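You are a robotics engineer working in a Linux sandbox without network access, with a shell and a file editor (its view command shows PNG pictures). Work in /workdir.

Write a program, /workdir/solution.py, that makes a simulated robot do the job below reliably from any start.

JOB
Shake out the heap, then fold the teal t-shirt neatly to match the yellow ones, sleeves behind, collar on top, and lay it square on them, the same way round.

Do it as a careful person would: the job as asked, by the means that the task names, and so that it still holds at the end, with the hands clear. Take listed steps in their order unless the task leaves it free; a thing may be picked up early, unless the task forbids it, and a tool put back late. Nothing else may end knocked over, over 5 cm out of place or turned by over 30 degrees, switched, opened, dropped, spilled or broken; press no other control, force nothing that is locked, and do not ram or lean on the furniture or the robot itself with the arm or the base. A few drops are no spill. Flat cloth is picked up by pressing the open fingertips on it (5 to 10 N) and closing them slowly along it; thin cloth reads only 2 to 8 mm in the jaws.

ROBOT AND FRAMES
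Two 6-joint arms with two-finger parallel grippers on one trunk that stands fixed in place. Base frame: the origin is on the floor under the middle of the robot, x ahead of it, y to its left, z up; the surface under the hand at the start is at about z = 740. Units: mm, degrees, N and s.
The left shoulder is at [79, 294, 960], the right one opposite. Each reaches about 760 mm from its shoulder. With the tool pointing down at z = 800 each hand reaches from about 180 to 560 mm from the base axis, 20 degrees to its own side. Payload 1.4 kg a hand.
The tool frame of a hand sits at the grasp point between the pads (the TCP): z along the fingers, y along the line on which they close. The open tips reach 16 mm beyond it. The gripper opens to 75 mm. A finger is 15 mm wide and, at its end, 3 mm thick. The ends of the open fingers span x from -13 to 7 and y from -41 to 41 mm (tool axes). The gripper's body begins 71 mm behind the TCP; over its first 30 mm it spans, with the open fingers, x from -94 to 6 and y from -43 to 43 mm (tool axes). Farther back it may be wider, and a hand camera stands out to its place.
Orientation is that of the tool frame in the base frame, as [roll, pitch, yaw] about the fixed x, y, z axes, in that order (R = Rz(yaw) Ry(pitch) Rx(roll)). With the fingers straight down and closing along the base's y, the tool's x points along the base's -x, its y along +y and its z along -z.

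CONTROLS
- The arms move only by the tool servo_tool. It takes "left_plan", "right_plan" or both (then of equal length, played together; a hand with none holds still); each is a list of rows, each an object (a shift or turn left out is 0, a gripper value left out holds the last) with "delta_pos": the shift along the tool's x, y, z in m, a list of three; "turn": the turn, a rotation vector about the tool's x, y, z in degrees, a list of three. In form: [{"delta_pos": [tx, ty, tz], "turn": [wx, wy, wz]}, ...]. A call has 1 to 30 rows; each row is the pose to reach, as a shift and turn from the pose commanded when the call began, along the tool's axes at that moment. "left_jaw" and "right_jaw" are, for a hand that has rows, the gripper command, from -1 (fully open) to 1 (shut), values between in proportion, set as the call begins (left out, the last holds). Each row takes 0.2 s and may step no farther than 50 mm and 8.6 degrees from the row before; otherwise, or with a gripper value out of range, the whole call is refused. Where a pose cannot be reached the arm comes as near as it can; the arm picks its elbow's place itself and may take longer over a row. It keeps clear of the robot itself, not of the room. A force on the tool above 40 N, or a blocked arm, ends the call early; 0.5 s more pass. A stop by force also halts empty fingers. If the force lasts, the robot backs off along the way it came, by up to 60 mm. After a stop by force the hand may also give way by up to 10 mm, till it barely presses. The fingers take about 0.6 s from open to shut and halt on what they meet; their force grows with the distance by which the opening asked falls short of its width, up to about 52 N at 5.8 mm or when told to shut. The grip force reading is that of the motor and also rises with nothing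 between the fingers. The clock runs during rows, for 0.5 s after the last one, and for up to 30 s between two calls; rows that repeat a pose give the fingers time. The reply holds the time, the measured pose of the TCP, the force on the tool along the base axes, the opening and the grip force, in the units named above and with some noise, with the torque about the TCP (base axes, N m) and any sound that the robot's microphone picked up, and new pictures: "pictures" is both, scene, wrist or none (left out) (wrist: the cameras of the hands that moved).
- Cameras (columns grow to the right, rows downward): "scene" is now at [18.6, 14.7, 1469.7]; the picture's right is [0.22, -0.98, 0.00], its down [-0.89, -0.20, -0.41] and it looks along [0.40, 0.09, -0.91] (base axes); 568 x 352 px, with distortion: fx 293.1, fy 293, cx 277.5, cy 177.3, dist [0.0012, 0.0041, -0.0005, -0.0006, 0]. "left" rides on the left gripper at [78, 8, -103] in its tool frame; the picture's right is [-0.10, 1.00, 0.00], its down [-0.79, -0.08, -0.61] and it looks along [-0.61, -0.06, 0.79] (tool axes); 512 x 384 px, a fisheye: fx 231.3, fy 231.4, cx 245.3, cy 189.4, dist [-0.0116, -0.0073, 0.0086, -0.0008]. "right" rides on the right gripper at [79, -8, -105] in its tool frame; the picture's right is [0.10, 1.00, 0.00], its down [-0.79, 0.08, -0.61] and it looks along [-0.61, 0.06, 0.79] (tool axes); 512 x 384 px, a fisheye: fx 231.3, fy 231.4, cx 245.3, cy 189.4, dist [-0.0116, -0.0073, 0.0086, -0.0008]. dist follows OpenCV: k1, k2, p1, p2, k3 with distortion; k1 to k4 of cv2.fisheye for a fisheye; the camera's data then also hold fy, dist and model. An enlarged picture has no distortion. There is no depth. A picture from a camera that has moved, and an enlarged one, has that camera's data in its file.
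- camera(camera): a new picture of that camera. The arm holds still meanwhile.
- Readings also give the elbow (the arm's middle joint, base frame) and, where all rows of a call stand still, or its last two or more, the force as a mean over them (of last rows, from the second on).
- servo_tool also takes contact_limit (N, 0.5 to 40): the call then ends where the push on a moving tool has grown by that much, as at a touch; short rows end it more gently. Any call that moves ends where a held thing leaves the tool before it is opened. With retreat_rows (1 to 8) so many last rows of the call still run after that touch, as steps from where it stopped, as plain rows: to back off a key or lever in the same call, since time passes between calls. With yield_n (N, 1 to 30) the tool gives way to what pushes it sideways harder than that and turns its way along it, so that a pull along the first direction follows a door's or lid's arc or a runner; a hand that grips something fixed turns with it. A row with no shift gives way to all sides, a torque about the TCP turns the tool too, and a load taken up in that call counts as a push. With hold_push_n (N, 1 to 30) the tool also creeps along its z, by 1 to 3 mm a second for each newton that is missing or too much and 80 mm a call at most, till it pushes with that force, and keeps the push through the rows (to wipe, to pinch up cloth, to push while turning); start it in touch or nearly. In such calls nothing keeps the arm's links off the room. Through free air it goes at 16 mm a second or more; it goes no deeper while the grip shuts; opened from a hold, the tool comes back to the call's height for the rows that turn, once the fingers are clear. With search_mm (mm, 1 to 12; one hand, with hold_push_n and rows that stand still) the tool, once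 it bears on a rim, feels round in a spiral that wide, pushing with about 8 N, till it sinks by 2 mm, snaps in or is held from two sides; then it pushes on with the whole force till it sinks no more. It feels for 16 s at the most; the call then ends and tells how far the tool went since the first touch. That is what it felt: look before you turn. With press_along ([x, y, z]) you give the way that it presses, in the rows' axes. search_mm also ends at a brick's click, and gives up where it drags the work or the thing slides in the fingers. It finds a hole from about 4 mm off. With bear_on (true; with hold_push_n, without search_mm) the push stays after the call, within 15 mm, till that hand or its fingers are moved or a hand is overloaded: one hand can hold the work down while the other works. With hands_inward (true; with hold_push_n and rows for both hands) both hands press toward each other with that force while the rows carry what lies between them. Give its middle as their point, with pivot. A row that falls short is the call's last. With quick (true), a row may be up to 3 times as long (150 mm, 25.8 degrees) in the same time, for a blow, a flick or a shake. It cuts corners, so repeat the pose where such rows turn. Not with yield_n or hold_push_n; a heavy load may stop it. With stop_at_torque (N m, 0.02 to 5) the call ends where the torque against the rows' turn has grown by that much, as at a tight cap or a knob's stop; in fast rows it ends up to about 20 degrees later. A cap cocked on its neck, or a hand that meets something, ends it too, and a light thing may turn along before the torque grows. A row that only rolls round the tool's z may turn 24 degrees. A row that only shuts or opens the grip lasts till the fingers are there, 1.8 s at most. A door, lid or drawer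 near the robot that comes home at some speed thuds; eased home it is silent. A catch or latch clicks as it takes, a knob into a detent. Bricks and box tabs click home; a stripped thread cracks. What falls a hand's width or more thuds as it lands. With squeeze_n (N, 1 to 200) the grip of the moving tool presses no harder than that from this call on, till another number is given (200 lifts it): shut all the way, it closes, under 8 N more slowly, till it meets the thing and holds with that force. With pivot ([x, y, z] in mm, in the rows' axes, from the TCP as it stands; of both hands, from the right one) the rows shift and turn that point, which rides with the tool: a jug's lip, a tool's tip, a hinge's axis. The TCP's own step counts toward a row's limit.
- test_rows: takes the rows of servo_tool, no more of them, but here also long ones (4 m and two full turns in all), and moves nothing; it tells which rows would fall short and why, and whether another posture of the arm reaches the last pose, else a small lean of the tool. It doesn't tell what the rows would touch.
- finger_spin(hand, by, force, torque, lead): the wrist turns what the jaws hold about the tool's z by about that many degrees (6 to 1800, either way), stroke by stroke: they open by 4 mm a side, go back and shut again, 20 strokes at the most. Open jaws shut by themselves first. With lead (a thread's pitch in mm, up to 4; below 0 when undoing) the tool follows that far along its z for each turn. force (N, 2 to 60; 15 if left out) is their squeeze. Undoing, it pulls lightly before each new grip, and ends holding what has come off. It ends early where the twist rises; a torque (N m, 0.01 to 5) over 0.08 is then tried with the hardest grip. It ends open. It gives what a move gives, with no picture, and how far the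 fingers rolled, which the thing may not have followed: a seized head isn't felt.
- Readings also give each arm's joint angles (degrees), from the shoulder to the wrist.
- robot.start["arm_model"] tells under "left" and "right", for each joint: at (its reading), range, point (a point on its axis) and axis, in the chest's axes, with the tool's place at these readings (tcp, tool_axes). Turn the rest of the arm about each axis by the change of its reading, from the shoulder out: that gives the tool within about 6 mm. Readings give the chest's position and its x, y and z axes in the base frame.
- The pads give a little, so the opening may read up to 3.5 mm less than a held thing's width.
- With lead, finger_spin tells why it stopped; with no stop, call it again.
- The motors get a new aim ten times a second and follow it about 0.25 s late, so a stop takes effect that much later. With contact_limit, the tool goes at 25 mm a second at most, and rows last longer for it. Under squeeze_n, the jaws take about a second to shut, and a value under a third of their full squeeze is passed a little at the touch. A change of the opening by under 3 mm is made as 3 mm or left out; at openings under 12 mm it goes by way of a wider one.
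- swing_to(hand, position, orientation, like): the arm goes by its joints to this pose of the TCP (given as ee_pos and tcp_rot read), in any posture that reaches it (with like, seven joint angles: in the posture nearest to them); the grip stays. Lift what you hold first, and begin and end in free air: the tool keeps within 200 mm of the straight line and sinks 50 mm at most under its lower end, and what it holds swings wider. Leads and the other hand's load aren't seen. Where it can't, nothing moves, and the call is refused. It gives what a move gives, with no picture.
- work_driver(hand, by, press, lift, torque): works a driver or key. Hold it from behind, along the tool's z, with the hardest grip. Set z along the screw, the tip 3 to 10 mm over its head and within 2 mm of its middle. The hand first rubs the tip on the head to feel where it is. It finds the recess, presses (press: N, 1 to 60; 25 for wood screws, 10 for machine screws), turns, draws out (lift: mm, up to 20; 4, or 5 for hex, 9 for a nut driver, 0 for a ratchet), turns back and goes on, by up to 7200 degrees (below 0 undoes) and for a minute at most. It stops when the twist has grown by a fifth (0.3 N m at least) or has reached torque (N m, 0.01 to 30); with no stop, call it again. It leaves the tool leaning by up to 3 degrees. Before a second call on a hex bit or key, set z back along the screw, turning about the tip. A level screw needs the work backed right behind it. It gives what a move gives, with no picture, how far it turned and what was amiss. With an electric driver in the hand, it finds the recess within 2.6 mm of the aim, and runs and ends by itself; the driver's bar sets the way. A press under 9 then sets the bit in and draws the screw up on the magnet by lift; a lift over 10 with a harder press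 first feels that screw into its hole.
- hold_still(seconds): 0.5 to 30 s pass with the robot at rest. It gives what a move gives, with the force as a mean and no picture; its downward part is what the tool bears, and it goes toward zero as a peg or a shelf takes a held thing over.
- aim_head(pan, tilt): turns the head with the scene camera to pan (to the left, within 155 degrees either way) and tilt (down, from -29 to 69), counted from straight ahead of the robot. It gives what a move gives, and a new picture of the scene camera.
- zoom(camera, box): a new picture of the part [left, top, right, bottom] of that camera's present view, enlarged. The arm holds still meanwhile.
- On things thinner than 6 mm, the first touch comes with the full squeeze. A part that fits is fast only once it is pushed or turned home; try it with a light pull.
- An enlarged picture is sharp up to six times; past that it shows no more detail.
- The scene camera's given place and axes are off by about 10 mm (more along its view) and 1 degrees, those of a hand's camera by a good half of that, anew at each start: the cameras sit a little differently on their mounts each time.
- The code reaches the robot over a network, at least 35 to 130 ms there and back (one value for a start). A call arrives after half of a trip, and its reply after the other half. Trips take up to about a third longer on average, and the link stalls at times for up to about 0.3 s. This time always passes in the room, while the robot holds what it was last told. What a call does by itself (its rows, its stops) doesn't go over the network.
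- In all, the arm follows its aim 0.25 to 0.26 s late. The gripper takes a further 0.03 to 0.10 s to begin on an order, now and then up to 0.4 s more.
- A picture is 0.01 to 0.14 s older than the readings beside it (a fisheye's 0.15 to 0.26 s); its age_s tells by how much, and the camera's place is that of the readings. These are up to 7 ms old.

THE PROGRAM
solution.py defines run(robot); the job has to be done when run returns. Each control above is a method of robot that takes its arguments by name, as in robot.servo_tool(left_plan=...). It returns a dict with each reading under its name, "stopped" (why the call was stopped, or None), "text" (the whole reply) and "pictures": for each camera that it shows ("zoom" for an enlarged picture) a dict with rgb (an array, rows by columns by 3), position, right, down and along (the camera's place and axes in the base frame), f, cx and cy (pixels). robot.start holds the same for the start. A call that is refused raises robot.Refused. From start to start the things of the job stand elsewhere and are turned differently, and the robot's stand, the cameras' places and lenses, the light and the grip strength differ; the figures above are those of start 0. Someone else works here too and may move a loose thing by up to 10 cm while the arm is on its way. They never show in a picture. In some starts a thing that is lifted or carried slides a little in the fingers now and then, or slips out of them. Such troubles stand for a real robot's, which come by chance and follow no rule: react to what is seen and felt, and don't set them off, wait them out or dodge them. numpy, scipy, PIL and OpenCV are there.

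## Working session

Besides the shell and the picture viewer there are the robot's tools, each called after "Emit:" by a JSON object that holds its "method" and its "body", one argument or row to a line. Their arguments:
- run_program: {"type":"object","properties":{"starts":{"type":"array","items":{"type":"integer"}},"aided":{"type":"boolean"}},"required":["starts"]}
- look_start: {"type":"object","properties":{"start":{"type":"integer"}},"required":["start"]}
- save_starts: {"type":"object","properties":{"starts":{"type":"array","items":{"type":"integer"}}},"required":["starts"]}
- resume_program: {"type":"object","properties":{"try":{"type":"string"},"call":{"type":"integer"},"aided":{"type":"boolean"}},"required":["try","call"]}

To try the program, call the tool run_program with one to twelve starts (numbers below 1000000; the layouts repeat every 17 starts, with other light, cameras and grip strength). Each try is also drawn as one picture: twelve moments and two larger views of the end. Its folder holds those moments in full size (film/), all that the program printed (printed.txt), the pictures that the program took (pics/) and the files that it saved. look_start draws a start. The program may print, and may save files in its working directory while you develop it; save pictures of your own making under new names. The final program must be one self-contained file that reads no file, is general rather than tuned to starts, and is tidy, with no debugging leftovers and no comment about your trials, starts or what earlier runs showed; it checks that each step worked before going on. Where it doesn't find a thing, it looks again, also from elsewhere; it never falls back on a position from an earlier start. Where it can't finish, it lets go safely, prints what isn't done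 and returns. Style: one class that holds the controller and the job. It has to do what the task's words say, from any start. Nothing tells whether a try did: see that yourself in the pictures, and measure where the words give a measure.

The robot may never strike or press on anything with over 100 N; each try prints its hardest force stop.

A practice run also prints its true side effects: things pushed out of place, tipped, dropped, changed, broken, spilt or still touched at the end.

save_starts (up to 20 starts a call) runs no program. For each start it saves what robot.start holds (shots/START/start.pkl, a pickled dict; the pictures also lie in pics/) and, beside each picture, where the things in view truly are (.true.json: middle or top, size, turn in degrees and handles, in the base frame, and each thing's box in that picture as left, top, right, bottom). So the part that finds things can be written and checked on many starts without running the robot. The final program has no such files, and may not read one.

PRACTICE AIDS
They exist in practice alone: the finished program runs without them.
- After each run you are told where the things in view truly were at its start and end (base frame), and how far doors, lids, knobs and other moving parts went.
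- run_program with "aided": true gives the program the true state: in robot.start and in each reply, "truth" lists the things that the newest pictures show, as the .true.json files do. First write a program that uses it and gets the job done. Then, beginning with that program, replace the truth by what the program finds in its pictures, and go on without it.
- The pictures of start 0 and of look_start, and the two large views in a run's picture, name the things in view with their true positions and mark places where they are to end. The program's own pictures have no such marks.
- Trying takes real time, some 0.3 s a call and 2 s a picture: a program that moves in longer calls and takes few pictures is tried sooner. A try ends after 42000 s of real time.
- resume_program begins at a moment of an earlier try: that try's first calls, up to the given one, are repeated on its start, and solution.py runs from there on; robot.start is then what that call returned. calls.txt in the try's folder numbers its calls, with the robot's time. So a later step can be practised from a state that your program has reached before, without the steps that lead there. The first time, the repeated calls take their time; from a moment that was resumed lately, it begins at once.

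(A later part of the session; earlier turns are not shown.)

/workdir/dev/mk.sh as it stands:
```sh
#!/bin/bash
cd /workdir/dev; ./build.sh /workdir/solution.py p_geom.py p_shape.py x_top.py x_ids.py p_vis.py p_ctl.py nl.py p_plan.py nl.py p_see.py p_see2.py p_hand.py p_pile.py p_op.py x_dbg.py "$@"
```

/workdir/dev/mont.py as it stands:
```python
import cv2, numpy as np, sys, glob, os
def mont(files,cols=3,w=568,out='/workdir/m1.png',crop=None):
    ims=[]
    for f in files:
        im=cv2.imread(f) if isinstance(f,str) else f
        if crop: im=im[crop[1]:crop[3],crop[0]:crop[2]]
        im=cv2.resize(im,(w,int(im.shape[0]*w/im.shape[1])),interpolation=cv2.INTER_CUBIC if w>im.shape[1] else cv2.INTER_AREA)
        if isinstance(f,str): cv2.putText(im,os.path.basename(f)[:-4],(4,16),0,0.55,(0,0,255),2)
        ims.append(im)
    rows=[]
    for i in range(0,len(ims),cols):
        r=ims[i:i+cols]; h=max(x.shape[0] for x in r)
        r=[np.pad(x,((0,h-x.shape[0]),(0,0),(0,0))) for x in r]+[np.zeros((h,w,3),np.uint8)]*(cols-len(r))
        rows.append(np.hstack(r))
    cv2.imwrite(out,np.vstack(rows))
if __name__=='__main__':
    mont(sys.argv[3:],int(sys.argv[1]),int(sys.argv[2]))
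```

```bash
cd /workdir/f; cat tail.py x19.py mk.sh off.py; cat ../dev/show.py
```

```text
# ======================================================================= development only
import time, traceback
T0 = time.time()
np.set_printoptions(suppress=True, precision=1, linewidth=200, legacy='1.25')


def note(*a):
    with open('log.txt', 'a') as f:
        print(*a, file=f)


def ang(R):
    a = Rotation.from_matrix(R @ np.diag([-1, 1, -1.])).as_euler('ZYX', degrees=True)
    return '%d/%d/%d' % (round(a[0]), round(-a[1]), round(a[2]))


class Dev(ShirtFolder):
    count, tag, shaking = 0, 'look', True

    def save(self, tag, im):
        self.count += 1
        cv2.imwrite('top%02d_%s.jpg' % (self.count, tag), im)

    def log(self, tag, hands=()):
        o = '%s t=%.1f real=%.0f' % (tag, self.reply['time'], time.time() - T0)
        for h in hands:
            p, R = self.measured(h)
            o += ' | %s p=%s d=%s F=%s w=%.1f' % (h[0], np.round(p).astype(int), np.round(p - self.command[h][0]).astype(int),
                np.round(self.reply[h + '_ft_force']).astype(int), self.reply[h + '_width'])
        note(o)

    def things(self, word):
        return [t for t in self.reply.get('truth', []) if word in t['name']]

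    def snap(self, tag, rgb, pose=None, marks=()):
        im = np.ascontiguousarray(rgb[..., ::-1])
        px = lambda p: np.round(((np.asarray(p) - MAP[0, 0]) / CELL)[..., ::-1] * 8).astype(np.int32)
        if pose is not None:
            cv2.polylines(im, [px(to_base(pose, PATTERN))], True, (0, 0, 255), 1, cv2.LINE_AA, 3)
        for m in marks:
            cv2.circle(im, tuple(int(v) for v in px(m[:2])), 40, (0, 255, 255), 2, cv2.LINE_AA, 3)
        self.save(tag, np.ascontiguousarray(im[::-1, ::-1][50:450, 170:770]))

    def peek(self, tag):
        self.save(tag, self.robot.camera(camera='scene')['pictures']['scene']['rgb'][..., ::-1])

    def play(self, paths, opening=None, **options):
        try:
            super().play(paths, opening, **options)
        finally:
            if self.reply['stopped'] or 'out of reach' in self.reply['text']:
                note('SHORT', self.reply['stopped'], [l for l in self.reply['text'].splitlines() if 'reach' in l])
                self.log('   at', paths)

    def plan(self, tracks):
        poses, cost = super().plan(tracks)
        if len(next(iter(tracks.values()))) > 4:
            note('  plan', round(cost), ' | '.join(h[0] + ' ' + ' '.join(ang(r) for p, r in poses[h][3:]) for h in poses))
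        return poses, cost

    def see_cloth(self, height=2.0, spot=AHEAD):
        rgb, cells, rim = super().see_cloth(height, spot)
        self.seen, self.fitted = rgb, None
        self.looks = getattr(self, 'looks', 0) + 1
        cv2.imwrite('raw%02d_%d.png' % (self.looks, height), rgb[..., ::-1])
        note('SEE', self.looks, 'share %.2f' % (area_of(cells) / AREA), 't=%.0f real=%.0f' % (self.reply['time'], time.time() - T0),
             [(t['lies_open'], t['top_z'], np.int32(t['own_corners'])[:, :2].tolist()) for t in self.things('teal')])
        return rgb, cells, rim

    def fit_shirt(self, rim, pose, marks=None, halved=False):
        out = ShirtFolder.fit_shirt(rim, pose, marks, halved)
        self.fitted = out[0]
        note('  FIT', out[0], 'print' if marks else 'outline', 'gaps', np.abs(out[1]).mean().round(1), out[1].max().round(), out[2],
             [round(self.corner_gap(out[0], g * [1, s])) for g in (HEM_GRIP, WAIST_GRIP - [50, 0], SHOULDER_GRIP) for s in (1, -1)])
        return out

    def locate(self, hand, height):
        seen = super().locate(hand, height)
        note('  aim', hand[0], None if seen is None else seen[0])
        return seen

    def pick_up(self, poses, opening, height):
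        tag = traceback.extract_stack()[-2].name
        tag = traceback.extract_stack()[-3].name if tag == 'lift_and_shake' else tag
        note('OP', tag, {h: p[3][0] for h, p in poses.items()}, {h: ang(p[3][1]) for h, p in poses.items()})
        self.snap(tag, self.seen, self.fitted, [p[3][0] for p in poses.values()])
        out = super().pick_up(poses, opening, height)
        self.log('  held', poses)
        return out

    def carry(self, poses):
        super().carry(poses)
        self.log('  carried', poses)

    def shake(self, stroke):
        if stroke < 0 or self.shaking:
            super().shake(stroke)

    def choose_lay(self, *a):
        out = super().choose_lay(*a)
        note('  lay', round(out[0]), out[1:])
        return out

    def print_faces_robot(self):
        out = super().print_faces_robot()
        note('  PRINT faces robot', out)
        self.save('hang%d' % out, self.head['rgb'][..., ::-1])
        return out

    def see_pile(self, spot):
        super().see_pile(spot)
        note('PILE', self.pile, [(t['centre'][:2], t['yaw'] + 90) for t in self.things('yellow')])

    def slide_pile(self, goal):
        note('SLIDE to', goal)
        super().slide_pile(goal)

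    def plan_push(self, *push):
        out = super().plan_push(*push)
        note('  push', np.round(push), 'cost', round(out[0]), 'opening', out[2], ang(out[1][5][1]))
        return out

    def see_stack(self, expected):
        super().see_stack(expected)
        note('STACK', self.pile, 'expected', expected, 'home', self.home, [(t['centre'][:2], t['yaw'] + 90) for t in self.things('yellow')])
        self.from_head('home')

    def pile_picture(self, view, height):
        a, b = np.meshgrid(np.arange(165, -165, -0.8), np.arange(150, -150, -0.8), indexing='ij')
        return np.ascontiguousarray(sample(view, at(np.dstack([a, b]) @ axes_of(self.pile[2]).T + self.pile[:2], height))[..., ::-1])

    def from_head(self, tag):
        pile = self.pile
        im = self.pile_picture(self.enlarge(at(pile[:2] + 220 * unit(np.arange(0, 360, 30)), 55)), 55)
        cv2.rectangle(im, (int(55.5 / .8), int(50.5 / .8)), (int(244.5 / .8), int(279.5 / .8)), (0, 0, 255), 1)
        self.save(tag, im)
        slabs = sorted(self.things('yellow'), key=lambda t: -t['centre'][2])
        if slabs:
            pile = np.r_[slabs[0]['centre'][:2], slabs[0]['yaw'] + 90]
        rel = lambda p: np.r_[to_own(pile, p[:2]), p[2] - 782].round().astype(int)
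        for t in self.things('teal'):
            note(tag.upper(), 'centre', rel(t['centre']), 'top', t['top_z'] - 782, 'neck', rel(t['neck']), 'corners', *[rel(c)[:2] for c in t['own_corners']], 'open', t['lies_open'])

    def faults(self):
        out = super().faults()
        if self.stack is not None:
            note('JUDGE', out, 'edges', np.percentile(self.stack, [10, 90], axis=0).T.round().tolist(), 'extremes', np.percentile(self.stack, [0, 100], axis=0).T.round().tolist(), 'pile', self.pile)
        else:
            note('JUDGE', out)
        self.from_head('laid')
        return out if REDO else []

    def let_go(self):
        note('LETGO')
        self.peek('trouble')
        super().let_go()

    def crumple(self, uv, spot, drift=(0, 0)):
        """Make a heap of the flat shirt."""
        rgb, cells, rim = self.see_cloth()
        pose = self.fit_shirt(rim, *self.find_print(rgb, cells))[0]
        grip = to_base(pose, uv)
        hand = 'left' if grip[1] > -50 else 'right'
        spot = np.array(spot, float)
        path = [(grip, 0, 100), ((grip + spot) / 2, 0, 300), (spot, 0, 400), (spot + drift, 0, 250), (spot - drift, 0, 150), (spot, 0, 70)]
        track = [way(at(grip, 0), 90, roll_play=1), *self.loose_track(path, 0)]
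        self.put_down(self.pick_up(self.plan_visit({hand: track})[0], 32, 2.0))
        self.let_go_at = None
        self.lifts = 0


REDO = False


def run(robot):
    c = Dev(robot)
    sid = start_id(robot)
    c.shaking = sid in (0, 3, 6, 9, 11, 14)
    note('VARIANT shaking', c.shaking)
    c.job()
#!/bin/bash
# ./mk.sh            -> final program;   ./mk.sh exp.py -> with the development tail
cd /workdir/f
cat a_base.py b_motion.py c_see.py d_cloth.py e_pile.py g_job.py > ../solution.py
if [ -n "$1" ]; then cat tail.py ../dev/x_ids.py "$@" >> ../solution.py; fi
python3 -m py_compile ../solution.py; wc -l ../solution.py
import pickle,glob
exec(open('/workdir/solution.py').read())
note=lambda *a:print(*a)
ROOMS={0:(5.5,708,-266),1:(6,690,-216),2:(-14,686,-202),3:(-13,664,-192),5:(-4,680,-184),7:(4,720,-176),9:(-6,732,-298),10:(-12.5,698,-184),12:(14.5,722,-288),13:(10,686,-278),15:(-4.5,722,-244),16:(-11.5,696,-246)}
HOMES={0:(441,492,33),1:(306,492,18),2:(455,437,-13),3:(530,452,2),4:(389,464,8),5:(433,500,-20),6:(439,417,-8),7:(379,601,6),8:(420,485,15),9:(499,355,-22),10:(529,467,-30),11:(408,465,-15),12:(307,538,46),13:(245,500,20),14:(429,460,35),15:(525,418,1),16:(566,278,9)}
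def fake(s=0,cls=None):
    class Rb: start=pickle.load(open(f'/workdir/shots/0/start.pkl','rb'))
    c=(cls or ShirtFolder)(Rb())
    c.command={h:(c.resting_place(h),orient(0,15)) for h in HANDS}
    angle,far,right=ROOMS.get(s,(0,700,-200))
    c.table_axes=axes_of(angle); c.table_far=far; c.table_near=far-520; c.table_right=right
    c.pile=c.home=np.array(HOMES[s],float)
    return c
import sys,glob,cv2,numpy as np
sys.path.insert(0,'/workdir/dev')
from mont import mont
# usage: show.py run starts(comma) pattern cols width
run,starts,pat,cols,w=sys.argv[1:6]
ims=[]
for s in starts.split(','):
    fs=sorted(set(sum([glob.glob(f'/workdir/runs/{int(run):03d}_start{s}/top{p}.jpg') for p in pat.split(',')],[])))
    for f in fs:
        im=cv2.imread(f)
        if im.shape[1]>800:
            col=im.max((0,2))>0; row=im.max((1,2))>0
            ys=np.nonzero(row)[0]; xs=np.nonzero(col)[0]
            cx=(xs[0]+xs[-1])//2; x0=int(np.clip(cx-240,0,im.shape[1]-480))
            im=im[40:460,x0:x0+480]
        im=cv2.resize(im,(int(w),int(w)*im.shape[0]//im.shape[1]),interpolation=cv2.INTER_AREA if im.shape[1]>int(w) else cv2.INTER_CUBIC)
        cv2.putText(im,s+' '+f.split('/')[-1][3:-4],(4,16),0,0.55,(0,0,255),2); ims.append(im)
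mont(ims,int(cols),int(w))
```

```bash
cd /workdir; grep -v "^  plan\|carried" runs/019_start3/log.txt | cut -c1-220 | head -120; ls runs/019_start3 | head -80 | tr '\n' ' '
```

```text
VARIANT shaking True
PILE [529.3 447.5   1.7] [([530.0, 452.0], 2.0), ([542.0, 461.0], -1.0)]
SEE 1 share 0.99 t=15 real=39 [(1.0, 748.0, [[237, 215], [165, -110], [485, -268], [594, 224]])]
SEE 2 share 1.00 t=17 real=43 [(1.0, 748.0, [[237, 215], [165, -110], [485, -268], [594, 224]])]
  FIT [410.9   6.1 -12.4  -0.   -0.1] print gaps 0.5 2.0 [] [1, 9, 1, 1, 1, 2]
OP halve {'left': array([450., 151., 740.]), 'right': array([ 385.5, -141.7,  740. ])} {'left': '-102/0/0', 'right': '-92/-20/0'}
  aim l [-1.3  3.6 -2.9]
  aim r [-1.9 -5.3 -3.1]
  held t=33.4 real=455 | l p=[450 149 744] d=[-1  2 -1] F=[-1  0  0] w=2.5 | r p=[ 390 -131  745] d=[2 5 0] F=[ 2  1 -2] w=3.1
SHORT None ['left hand out of reach, approached as far as the arm can: row 1 (row 1: joint 4 at its end (1 is at the shoulder); short by 24.0 mm and 0.0 degrees)']
   at t=36.7 real=609 | r p=[ 396 -138 1054] d=[0 0 0] F=[-3 -2 -2] w=3.1 | l p=[ 456  148 1039] d=[0 0 0] F=[-6  5 -4] w=2.5
LETGO
  lay 3 (array([ 364., -246.]), -100.0)
  lay 17 (array([310., 450.]), 90.0)
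SHORT None ["left hand out of reach, approached as far as the arm can: row 1 (row 1: the arm can't take that pose from this posture; short by 0.0 mm and 3.0 degrees)"]
   at t=54.2 real=1203 | l p=[ 371 -242  767] d=[ 5  7 15] F=[ 0 -1  1] w=35.3
SEE 3 share 0.31 t=61 real=1293 [(0.33, 797.0, [[457, -65], [343, 87], [415, 67], [425, -149]])]
SEE 4 share 0.31 t=62 real=1298 [(0.33, 797.0, [[457, -65], [343, 87], [415, 67], [425, -149]])]
OP draw_out {'left': array([340.9,  71.4, 740. ])} {'left': '-60/10/0'}
  aim l [ 1.1  4.1 -3.4]
  held t=76.7 real=1614 | l p=[334  66 745] d=[-6 -1  0] F=[-1  0  2] w=3.1
  lay 3 (array([ 364., -246.]), -100.0)
  lay 17 (array([310., 450.]), 90.0)
SEE 5 share 0.38 t=98 real=2109 [(0.39, 793.0, [[284, -2], [381, -227], [374, 71], [512, 172]])]
OP draw_out {'left': array([516., 167., 740.])} {'left': '-30/15/0'}
  aim l [-2.   2.  -1.8]
  held t=108.5 real=2232 | l p=[523 159 747] d=[ 5 -6  3] F=[10 -2  1] w=3.1
  lay 3 (array([ 364., -246.]), -100.0)
  lay 17 (array([310., 450.]), 90.0)
SEE 6 share 0.35 t=131 real=2709 [(0.37, 790.0, [[342, 56], [343, 124], [417, 138], [371, -229]])]
OP draw_out {'left': array([447.8, 155.5, 740. ])} {'left': '0/10/0'}
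  aim l [-1.2  3.8 -2.5]
  held t=141.1 real=2847 | l p=[451 147 747] d=[ 2 -5  2] F=[-2  2  0] w=1.9
  lay 3 (array([ 364., -246.]), -100.0)
  lay 17 (array([310., 450.]), 90.0)
SEE 7 share 0.34 t=163 real=3271 [(0.36, 795.0, [[386, 217], [385, 114], [409, -215], [477, 124]])]
OP draw_out {'left': array([402.2, 198.7, 740. ])} {'left': '0/10/0'}
  aim l [ 2.   0.7 -3. ]
  held t=176.8 real=3560 | l p=[401 195 745] d=[ 0 -3  0] F=[-2  0  1] w=3.7
  lay 3 (array([ 364., -246.]), -100.0)
  lay 17 (array([310., 450.]), 90.0)
SEE 8 share 0.35 t=199 real=3957 [(0.36, 789.0, [[365, -237], [319, -55], [517, 108], [331, 58]])]
OP draw_out {'left': array([479.1, 173.4, 740. ])} {'left': '0/10/0'}
  aim l [ 0.6  2.7 -4. ]
  held t=209.2 real=4049 | l p=[478 167 746] d=[-1 -3  0] F=[-5  0  0] w=2.2
  lay 3 (array([ 364., -246.]), -100.0)
  lay 17 (array([310., 450.]), 90.0)
SEE 9 share 0.37 t=231 real=4348 [(0.39, 792.0, [[397, 133], [466, 119], [459, -127], [307, 89]])]
OP draw_out {'left': array([423.1, 158. , 740. ])} {'left': '0/10/0'}
  aim l [ 0.5  5.1 -0.7]
  held t=241.3 real=4460 | l p=[425 147 747] d=[ 3 -6  5] F=[ 2 -1  4] w=3.1
  lay 3 (array([ 364., -246.]), -100.0)
  lay 17 (array([310., 450.]), 90.0)
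SEE 10 share 0.35 t=263 real=4871 [(0.37, 794.0, [[344, -202], [404, 16], [473, 86], [357, 22]])]
OP draw_out {'left': array([458.6, 117.3, 740. ])} {'left': '0/10/0'}
  aim l [-0.6  3.2 -1.7]
  held t=277.8 real=5190 | l p=[457 109 748] d=[-2 -5  4] F=[-4  1  2] w=4.7
  lay 3 (array([ 364., -246.]), -100.0)
  lay 17 (array([310., 450.]), 90.0)
SEE 11 share 0.34 t=300 real=5715 [(0.37, 780.0, [[450, 122], [375, -33], [408, -218], [439, 167]])]
OP draw_out {'left': array([430.4, 162.8, 740. ])} {'left': '0/10/0'}
  aim l [-0.1  4.6 -2.6]
  held t=314.1 real=6004 | l p=[430 154 745] d=[-1 -4  0] F=[-2  1 -1] w=4.3
  lay 3 (array([ 364., -246.]), -100.0)
  lay 17 (array([310., 450.]), 90.0)
SEE 12 share 0.38 t=336 real=6226 [(0.41, 795.0, [[383, 17], [340, 157], [417, 177], [378, -230]])]
OP draw_out {'left': array([432.7, 173.9, 740. ])} {'left': '0/10/0'}
  aim l [ 1.2  3.2 -2.1]
  held t=345.4 real=6306 | l p=[434 165 748] d=[ 2 -6  3] F=[ 1 -1  2] w=3.7
  lay 3 (array([ 364., -246.]), -100.0)
  lay 17 (array([310., 450.]), 90.0)
SEE 13 share 0.33 t=367 real=6578 [(0.34, 790.0, [[345, 173], [434, 43], [361, -220], [442, 79]])]
OP draw_out {'left': array([352.4, 160.2, 740. ])} {'left': '0/10/0'}
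  aim l [ 0.6  4.6 -0.8]
  held t=381.2 real=6757 | l p=[354 149 745] d=[ 2 -7  2] F=[0 0 2] w=4.3
  lay 3 (array([ 364., -246.]), -100.0)
  lay 17 (array([310., 450.]), 90.0)
SEE 14 share 0.40 t=403 real=7168 [(0.42, 799.0, [[365, -244], [447, -87], [410, 160], [472, 64]])]
OP draw_out {'left': array([412.9, 181.2, 740. ])} {'left': '0/10/0'}
  aim l [ 2.4  3.6 -2. ]
  held t=416.8 real=7406 | l p=[413 170 746] d=[ 3 -8  2] F=[ 3 -2  1] w=3.4
  lay 3 (array([ 364., -246.]), -100.0)
  lay 17 (array([310., 450.]), 90.0)
SEE 15 share 0.38 t=439 real=7738 [(0.4, 787.0, [[410, 77], [317, 140], [320, -78], [497, 41]])]
OP draw_out {'left': array([335. , 148.8, 740. ])} {'left': '0/10/0'}
  aim l [ 2.9  7.5 -3. ]
  held t=448.3 real=7902 | l p=[336 135 747] d=[ 4 -6  2] F=[-2  1  1] w=3.1
  lay 3 (array([ 364., -246.]), -100.0)
  lay 17 (array([310., 450.]), 90.0)
SEE 16 share 0.38 t=470 real=8254 [(0.38, 811.0, [[340, -28], [344, -216], [407, 1], [485, 155]])]
OP draw_out {'left': array([501.4, 146. , 740. ])} {'left': '0/15/0'}
  aim l [-2.2  4.6 -4.3]
  held t=479.9 real=8344 | l p=[509 136 749] d=[ 5 -6  3] F=[ 9 -3  1] w=2.5
  lay 3 (array([ 364., -246.]), -100.0)
  lay 17 (array([310., 450.]), 90.0)
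SEE 17 share 0.34 t=502 real=8662 [(0.34, 796.0, [[371, 49], [449, 140], [372, 185], [354, -236]])]
OP draw_out {'left': array([361.7, 183.1, 740. ])} {'left': '0/10/0'}
  aim l [ 3.5  3.7 -4.7]
  held t=511.8 real=8796 | l p=[358 178 745] d=[-1 -2 -2] F=[ 0 -1  0] w=2.8
  lay 3 (array([ 364., -246.]), -100.0)
  lay 17 (array([310., 450.]), 90.0)
SEE 18 share 0.39 t=534 real=9221 [(0.41, 798.0, [[372, 192], [368, -31], [387, -232], [472, 153]])]
OP draw_out {'left': array([383.4, 185.9, 740. ])} {'left': '0/10/0'}
  aim l [ 2.2  5.7 -2. ]
  held t=548.1 real=9420 | l p=[383 176 745] d=[ 2 -5  1] F=[1 0 2] w=2.5
  lay 3 (array([ 364., -246.]), -100.0)
  lay 17 (array([310., 450.]), 90.0)
SEE 19 share 0.36 t=570 real=9841 [(0.38, 790.0, [[371, -234], [376, 3], [370, 48], [522, 40]])]
OP draw_out {'left': array([402. , 161.1, 740. ])} {'left': '0/10/0'}
  aim l [ 2.1  1.6 -0. ]
  held t=579.8 real=10067 | l p=[402 153 745] d=[ 2 -7  3] F=[ 2 -1  1] w=2.2
  lay 3 (array([ 364., -246.]), -100.0)
  lay 17 (array([310., 450.]), 90.0)
SEE 20 share 0.42 t=602 real=10494 [(0.44, 797.0, [[432, 133], [320, 185], [490, -37], [414, -81]])]
OP draw_out {'left': array([343.1, 178.8, 740. ])} {'left': '0/10/0'}
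  aim l [ 0.9  4.7 -2.8]
  held t=615.1 real=10731 | l p=[344 169 746] d=[ 1 -5  2] F=[1 1 2] w=3.7
  lay 3 (array([ 364., -246.]), -100.0)
  lay 17 (array([310., 450.]), 90.0)
SEE 21 share 0.30 t=637 real=11104 [(0.3, 807.0, [[385, 36], [367, -214], [461, 47], [430, 176]])]
calls.txt film film.png log.txt pics printed.txt raw01_4.png raw02_2.png raw03_4.png raw04_2.png raw05_2.png raw06_2.png raw07_2.png raw08_2.png raw09_2.png raw10_2.png raw11_2.png raw12_2.png raw13_2.png raw14_2.png raw15_2.png raw16_2.png raw17_2.png raw18_2.png raw19_2.png raw20_2.png raw21_2.png raw22_2.png raw23_2.png raw24_2.png raw25_2.png raw26_2.png solution.py top01_halve.jpg top02_trouble.jpg top03_draw_out.jpg top04_draw_out.jpg top05_draw_out.jpg top06_draw_out.jpg top07_draw_out.jpg top08_draw_out.jpg top09_draw_out.jpg top10_draw_out.jpg top11_draw_out.jpg top12_draw_out.jpg top13_draw_out.jpg top14_draw_out.jpg top15_draw_out.jpg top16_draw_out.jpg top17_draw_out.jpg top18_draw_out.jpg top19_draw_out.jpg top20_draw_out.jpg top21_draw_out.jpg top22_draw_out.jpg top23_draw_out.jpg top24_draw_out.jpg top25_stretch_out.jpg top26_trouble.jpg 
```

```bash
cd /workdir; python3 dev/show.py 19 3 '*' 6 320
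```

```text
(no output)
```

View /workdir/m1.png

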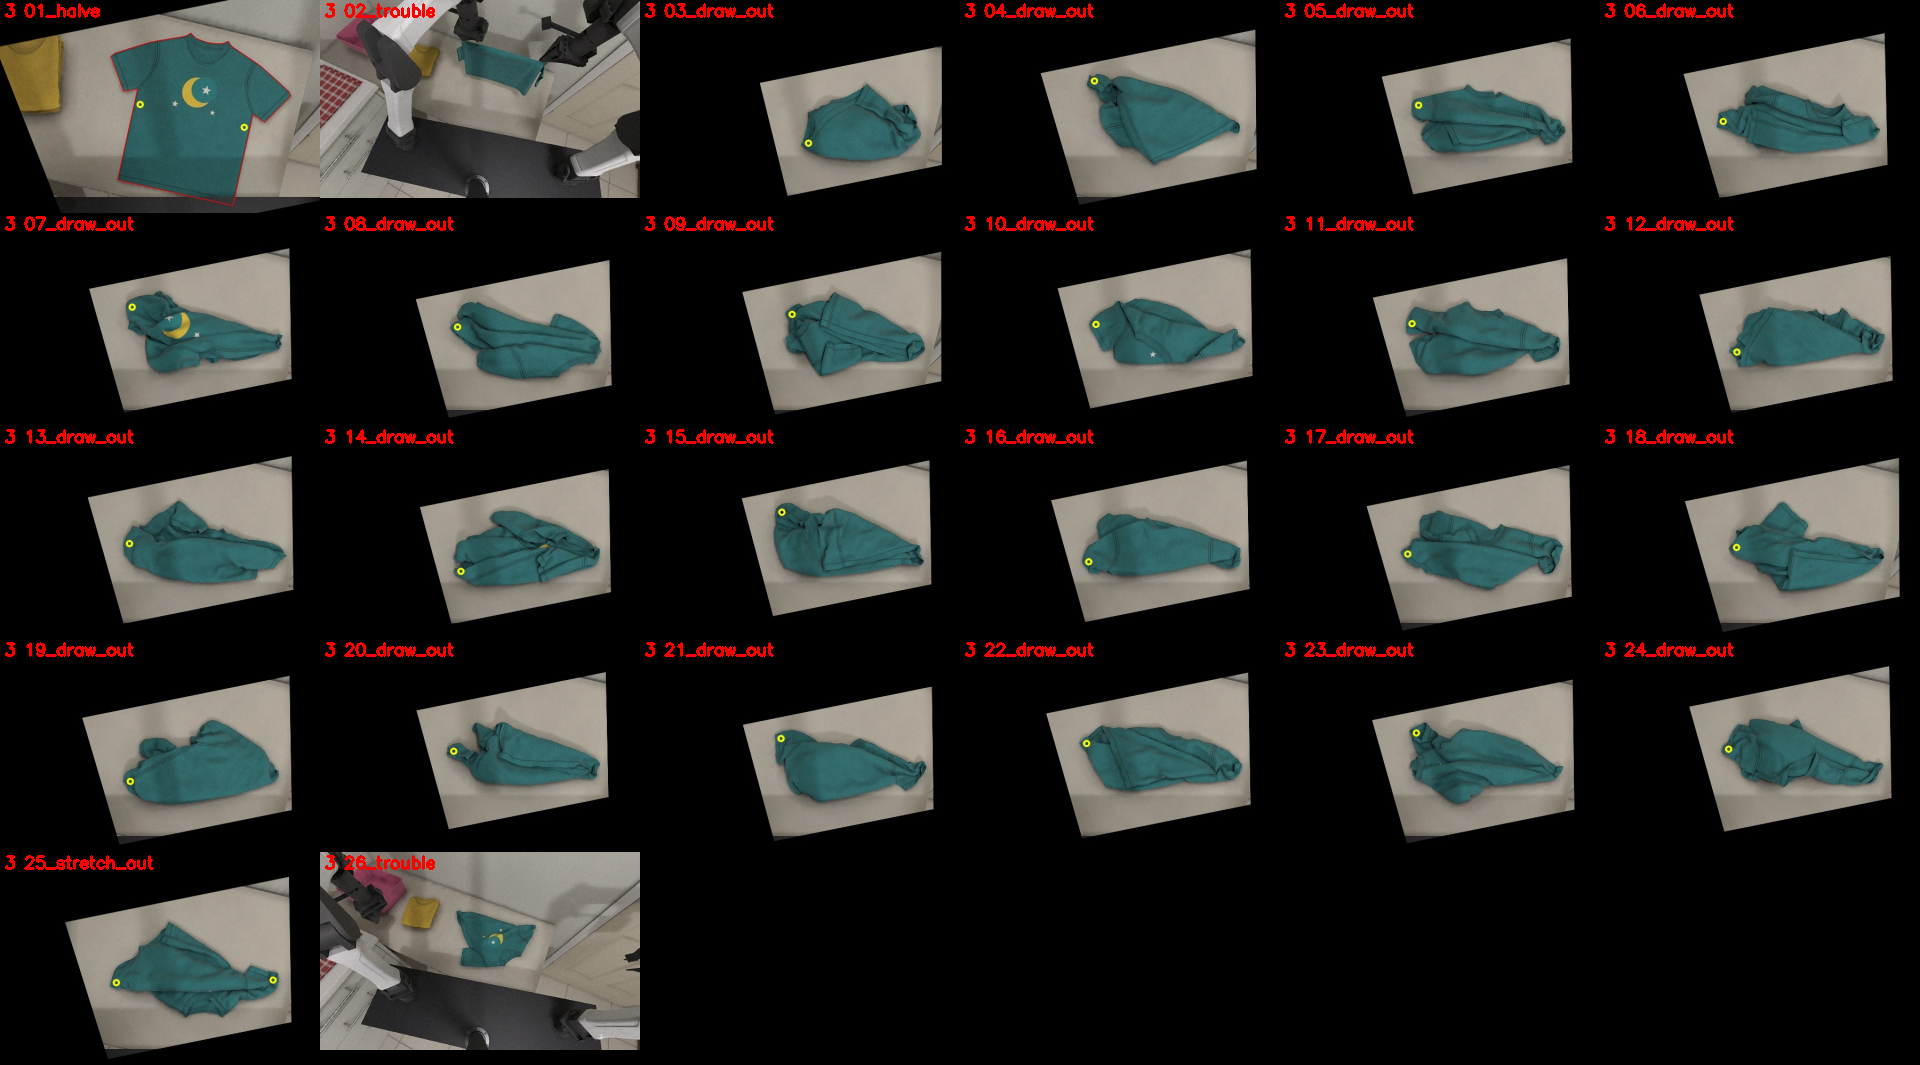

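```bash
cd /workdir; for s in 0 6 9 11 14 1; do echo == $s; grep "SHORT\|LETGO\|^OP" runs/019_start$s/log.txt | cut -c1-200 | awk '/^OP/{printf "%s ", $2; next} {print ""; print}' ; cat runs/019_start$s/printed.txt; done; python3 dev/show.py 19 6 '*' 6 320
```

```text
== 0
halve lay_on_pile The t-shirt lies folded on the pile.
== 6
halve 
SHORT None ['left hand out of reach, approached as far as the arm can: row 1 (row 1: joint 4 at its end (1 is at the shoulder); short by 38.0 mm and 0.0 degrees)']

LETGO
draw_out stretch_out open_out open_out halve 
SHORT None ['left hand out of reach, approached as far as the arm can: row 1 (row 1: joint 4 at its end (1 is at the shoulder); short by 16.0 mm and 0.0 degrees)']

LETGO
draw_out draw_out draw_out draw_out draw_out draw_out draw_out draw_out draw_out draw_out draw_out draw_out stretch_out draw_out draw_out draw_out draw_out stretch_out 
LETGO
Trouble: a hand could not reach its place
Trouble: a hand could not reach its place
Trouble: the t-shirt would not lie open
Not done with the t-shirt: it is not folded
== 9
halve 
SHORT None ['left hand out of reach, approached as far as the arm can: row 1 (row 1: joint 4 at its end (1 is at the shoulder); short by 38.0 mm and 0.0 degrees)']

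LETGO

SHORT None ['left hand out of reach, approached as far as the arm can: row 17 (row 17: joint 4 at its end (1 is at the shoulder); short by 22.0 mm and 5.0 degrees)']

LETGO
draw_out stretch_out open_out 
SHORT None ["left hand out of reach, approached as far as the arm can: row 2 (row 2: the arm can't take that pose from this posture; short by 7.0 mm and 1.0 degrees)"]
open_out halve 
SHORT None ['left hand out of reach, approached as far as the arm can: row 1 (row 1: joint 4 at its end (1 is at the shoulder); short by 24.0 mm and 0.0 degrees)']

LETGO
draw_out draw_out draw_out draw_out draw_out draw_out draw_out draw_out draw_out draw_out stretch_out open_out draw_out draw_out draw_out draw_out stretch_out open_out 
LETGO
Trouble: a hand could not reach its place
Trouble: a hand could not reach its place
Trouble: a hand could not reach its place
Trouble: the t-shirt would not lie open
Not done with the t-shirt: it is not folded
== 11
halve 
SHORT None ['left hand out of reach, approached as far as the arm can: row 1 (row 1: joint 4 at its end (1 is at the shoulder); short by 37.0 mm and 0.0 degrees)']

LETGO
draw_out 
LETGO
draw_out 
SHORT None ["left hand out of reach, approached as far as the arm can: row 1 (row 1: the arm can't take that pose from this posture; short by 0.0 mm and 3.0 degrees)"]
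draw_out draw_out draw_out draw_out draw_out 
LETGO
draw_out draw_out draw_out draw_out draw_out draw_out stretch_out open_out open_out turn_shirt open_out draw_out draw_out draw_out draw_out stretch_out 
LETGO
Trouble: a hand could not reach its place
Trouble: the cloth slipped out of the fingers
Trouble: the cloth slipped out of the fingers
Trouble: the t-shirt would not lie open
Not done with the t-shirt: it is not folded
== 14
halve 
SHORT None ['left hand out of reach, approached as far as the arm can: row 1 (row 1: joint 4 at its end (1 is at the shoulder); short by 19.0 mm and 0.0 degrees)']

LETGO
draw_out draw_out draw_out draw_out stretch_out stretch_out stretch_out stretch_out stretch_out stretch_out stretch_out stretch_out stretch_out stretch_out stretch_out stretch_out stretch_out stretch_out stretch_out stretch_out stretch_out stretch_out stretch_out 
LETGO
Trouble: a hand could not reach its place
Trouble: the t-shirt would not lie open
Not done with the t-shirt: it is not folded
== 1
open_out open_out halve lay_on_pile The t-shirt lies folded on the pile.
```

View /workdir/m1.png

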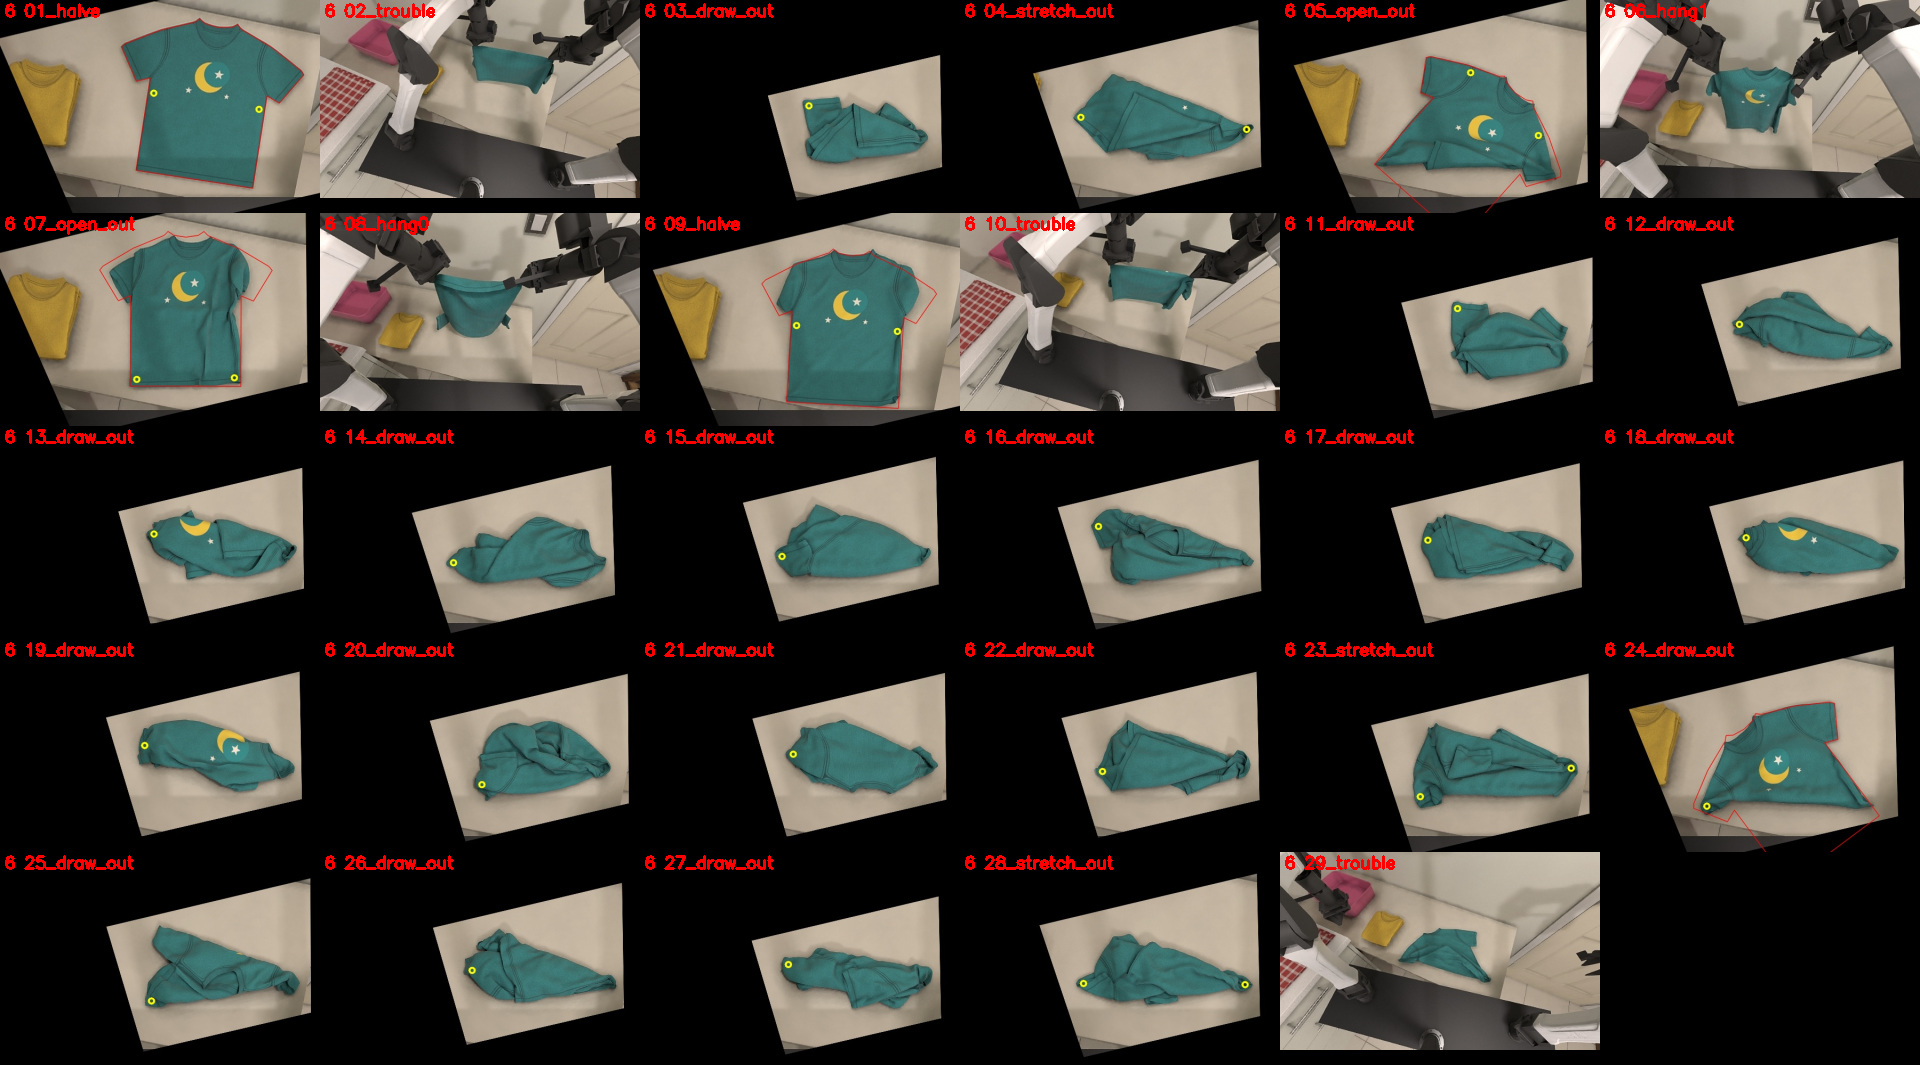

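```bash
cd /workdir; python3 dev/show.py 19 9,11,1 '*stretch*,*open*,*hang*,*halve*,*turn*' 6 320; cp m1.png m2.png; python3 dev/show.py 19 14 '0*,1[0-2]*' 6 320
```

```text
(no output)
```

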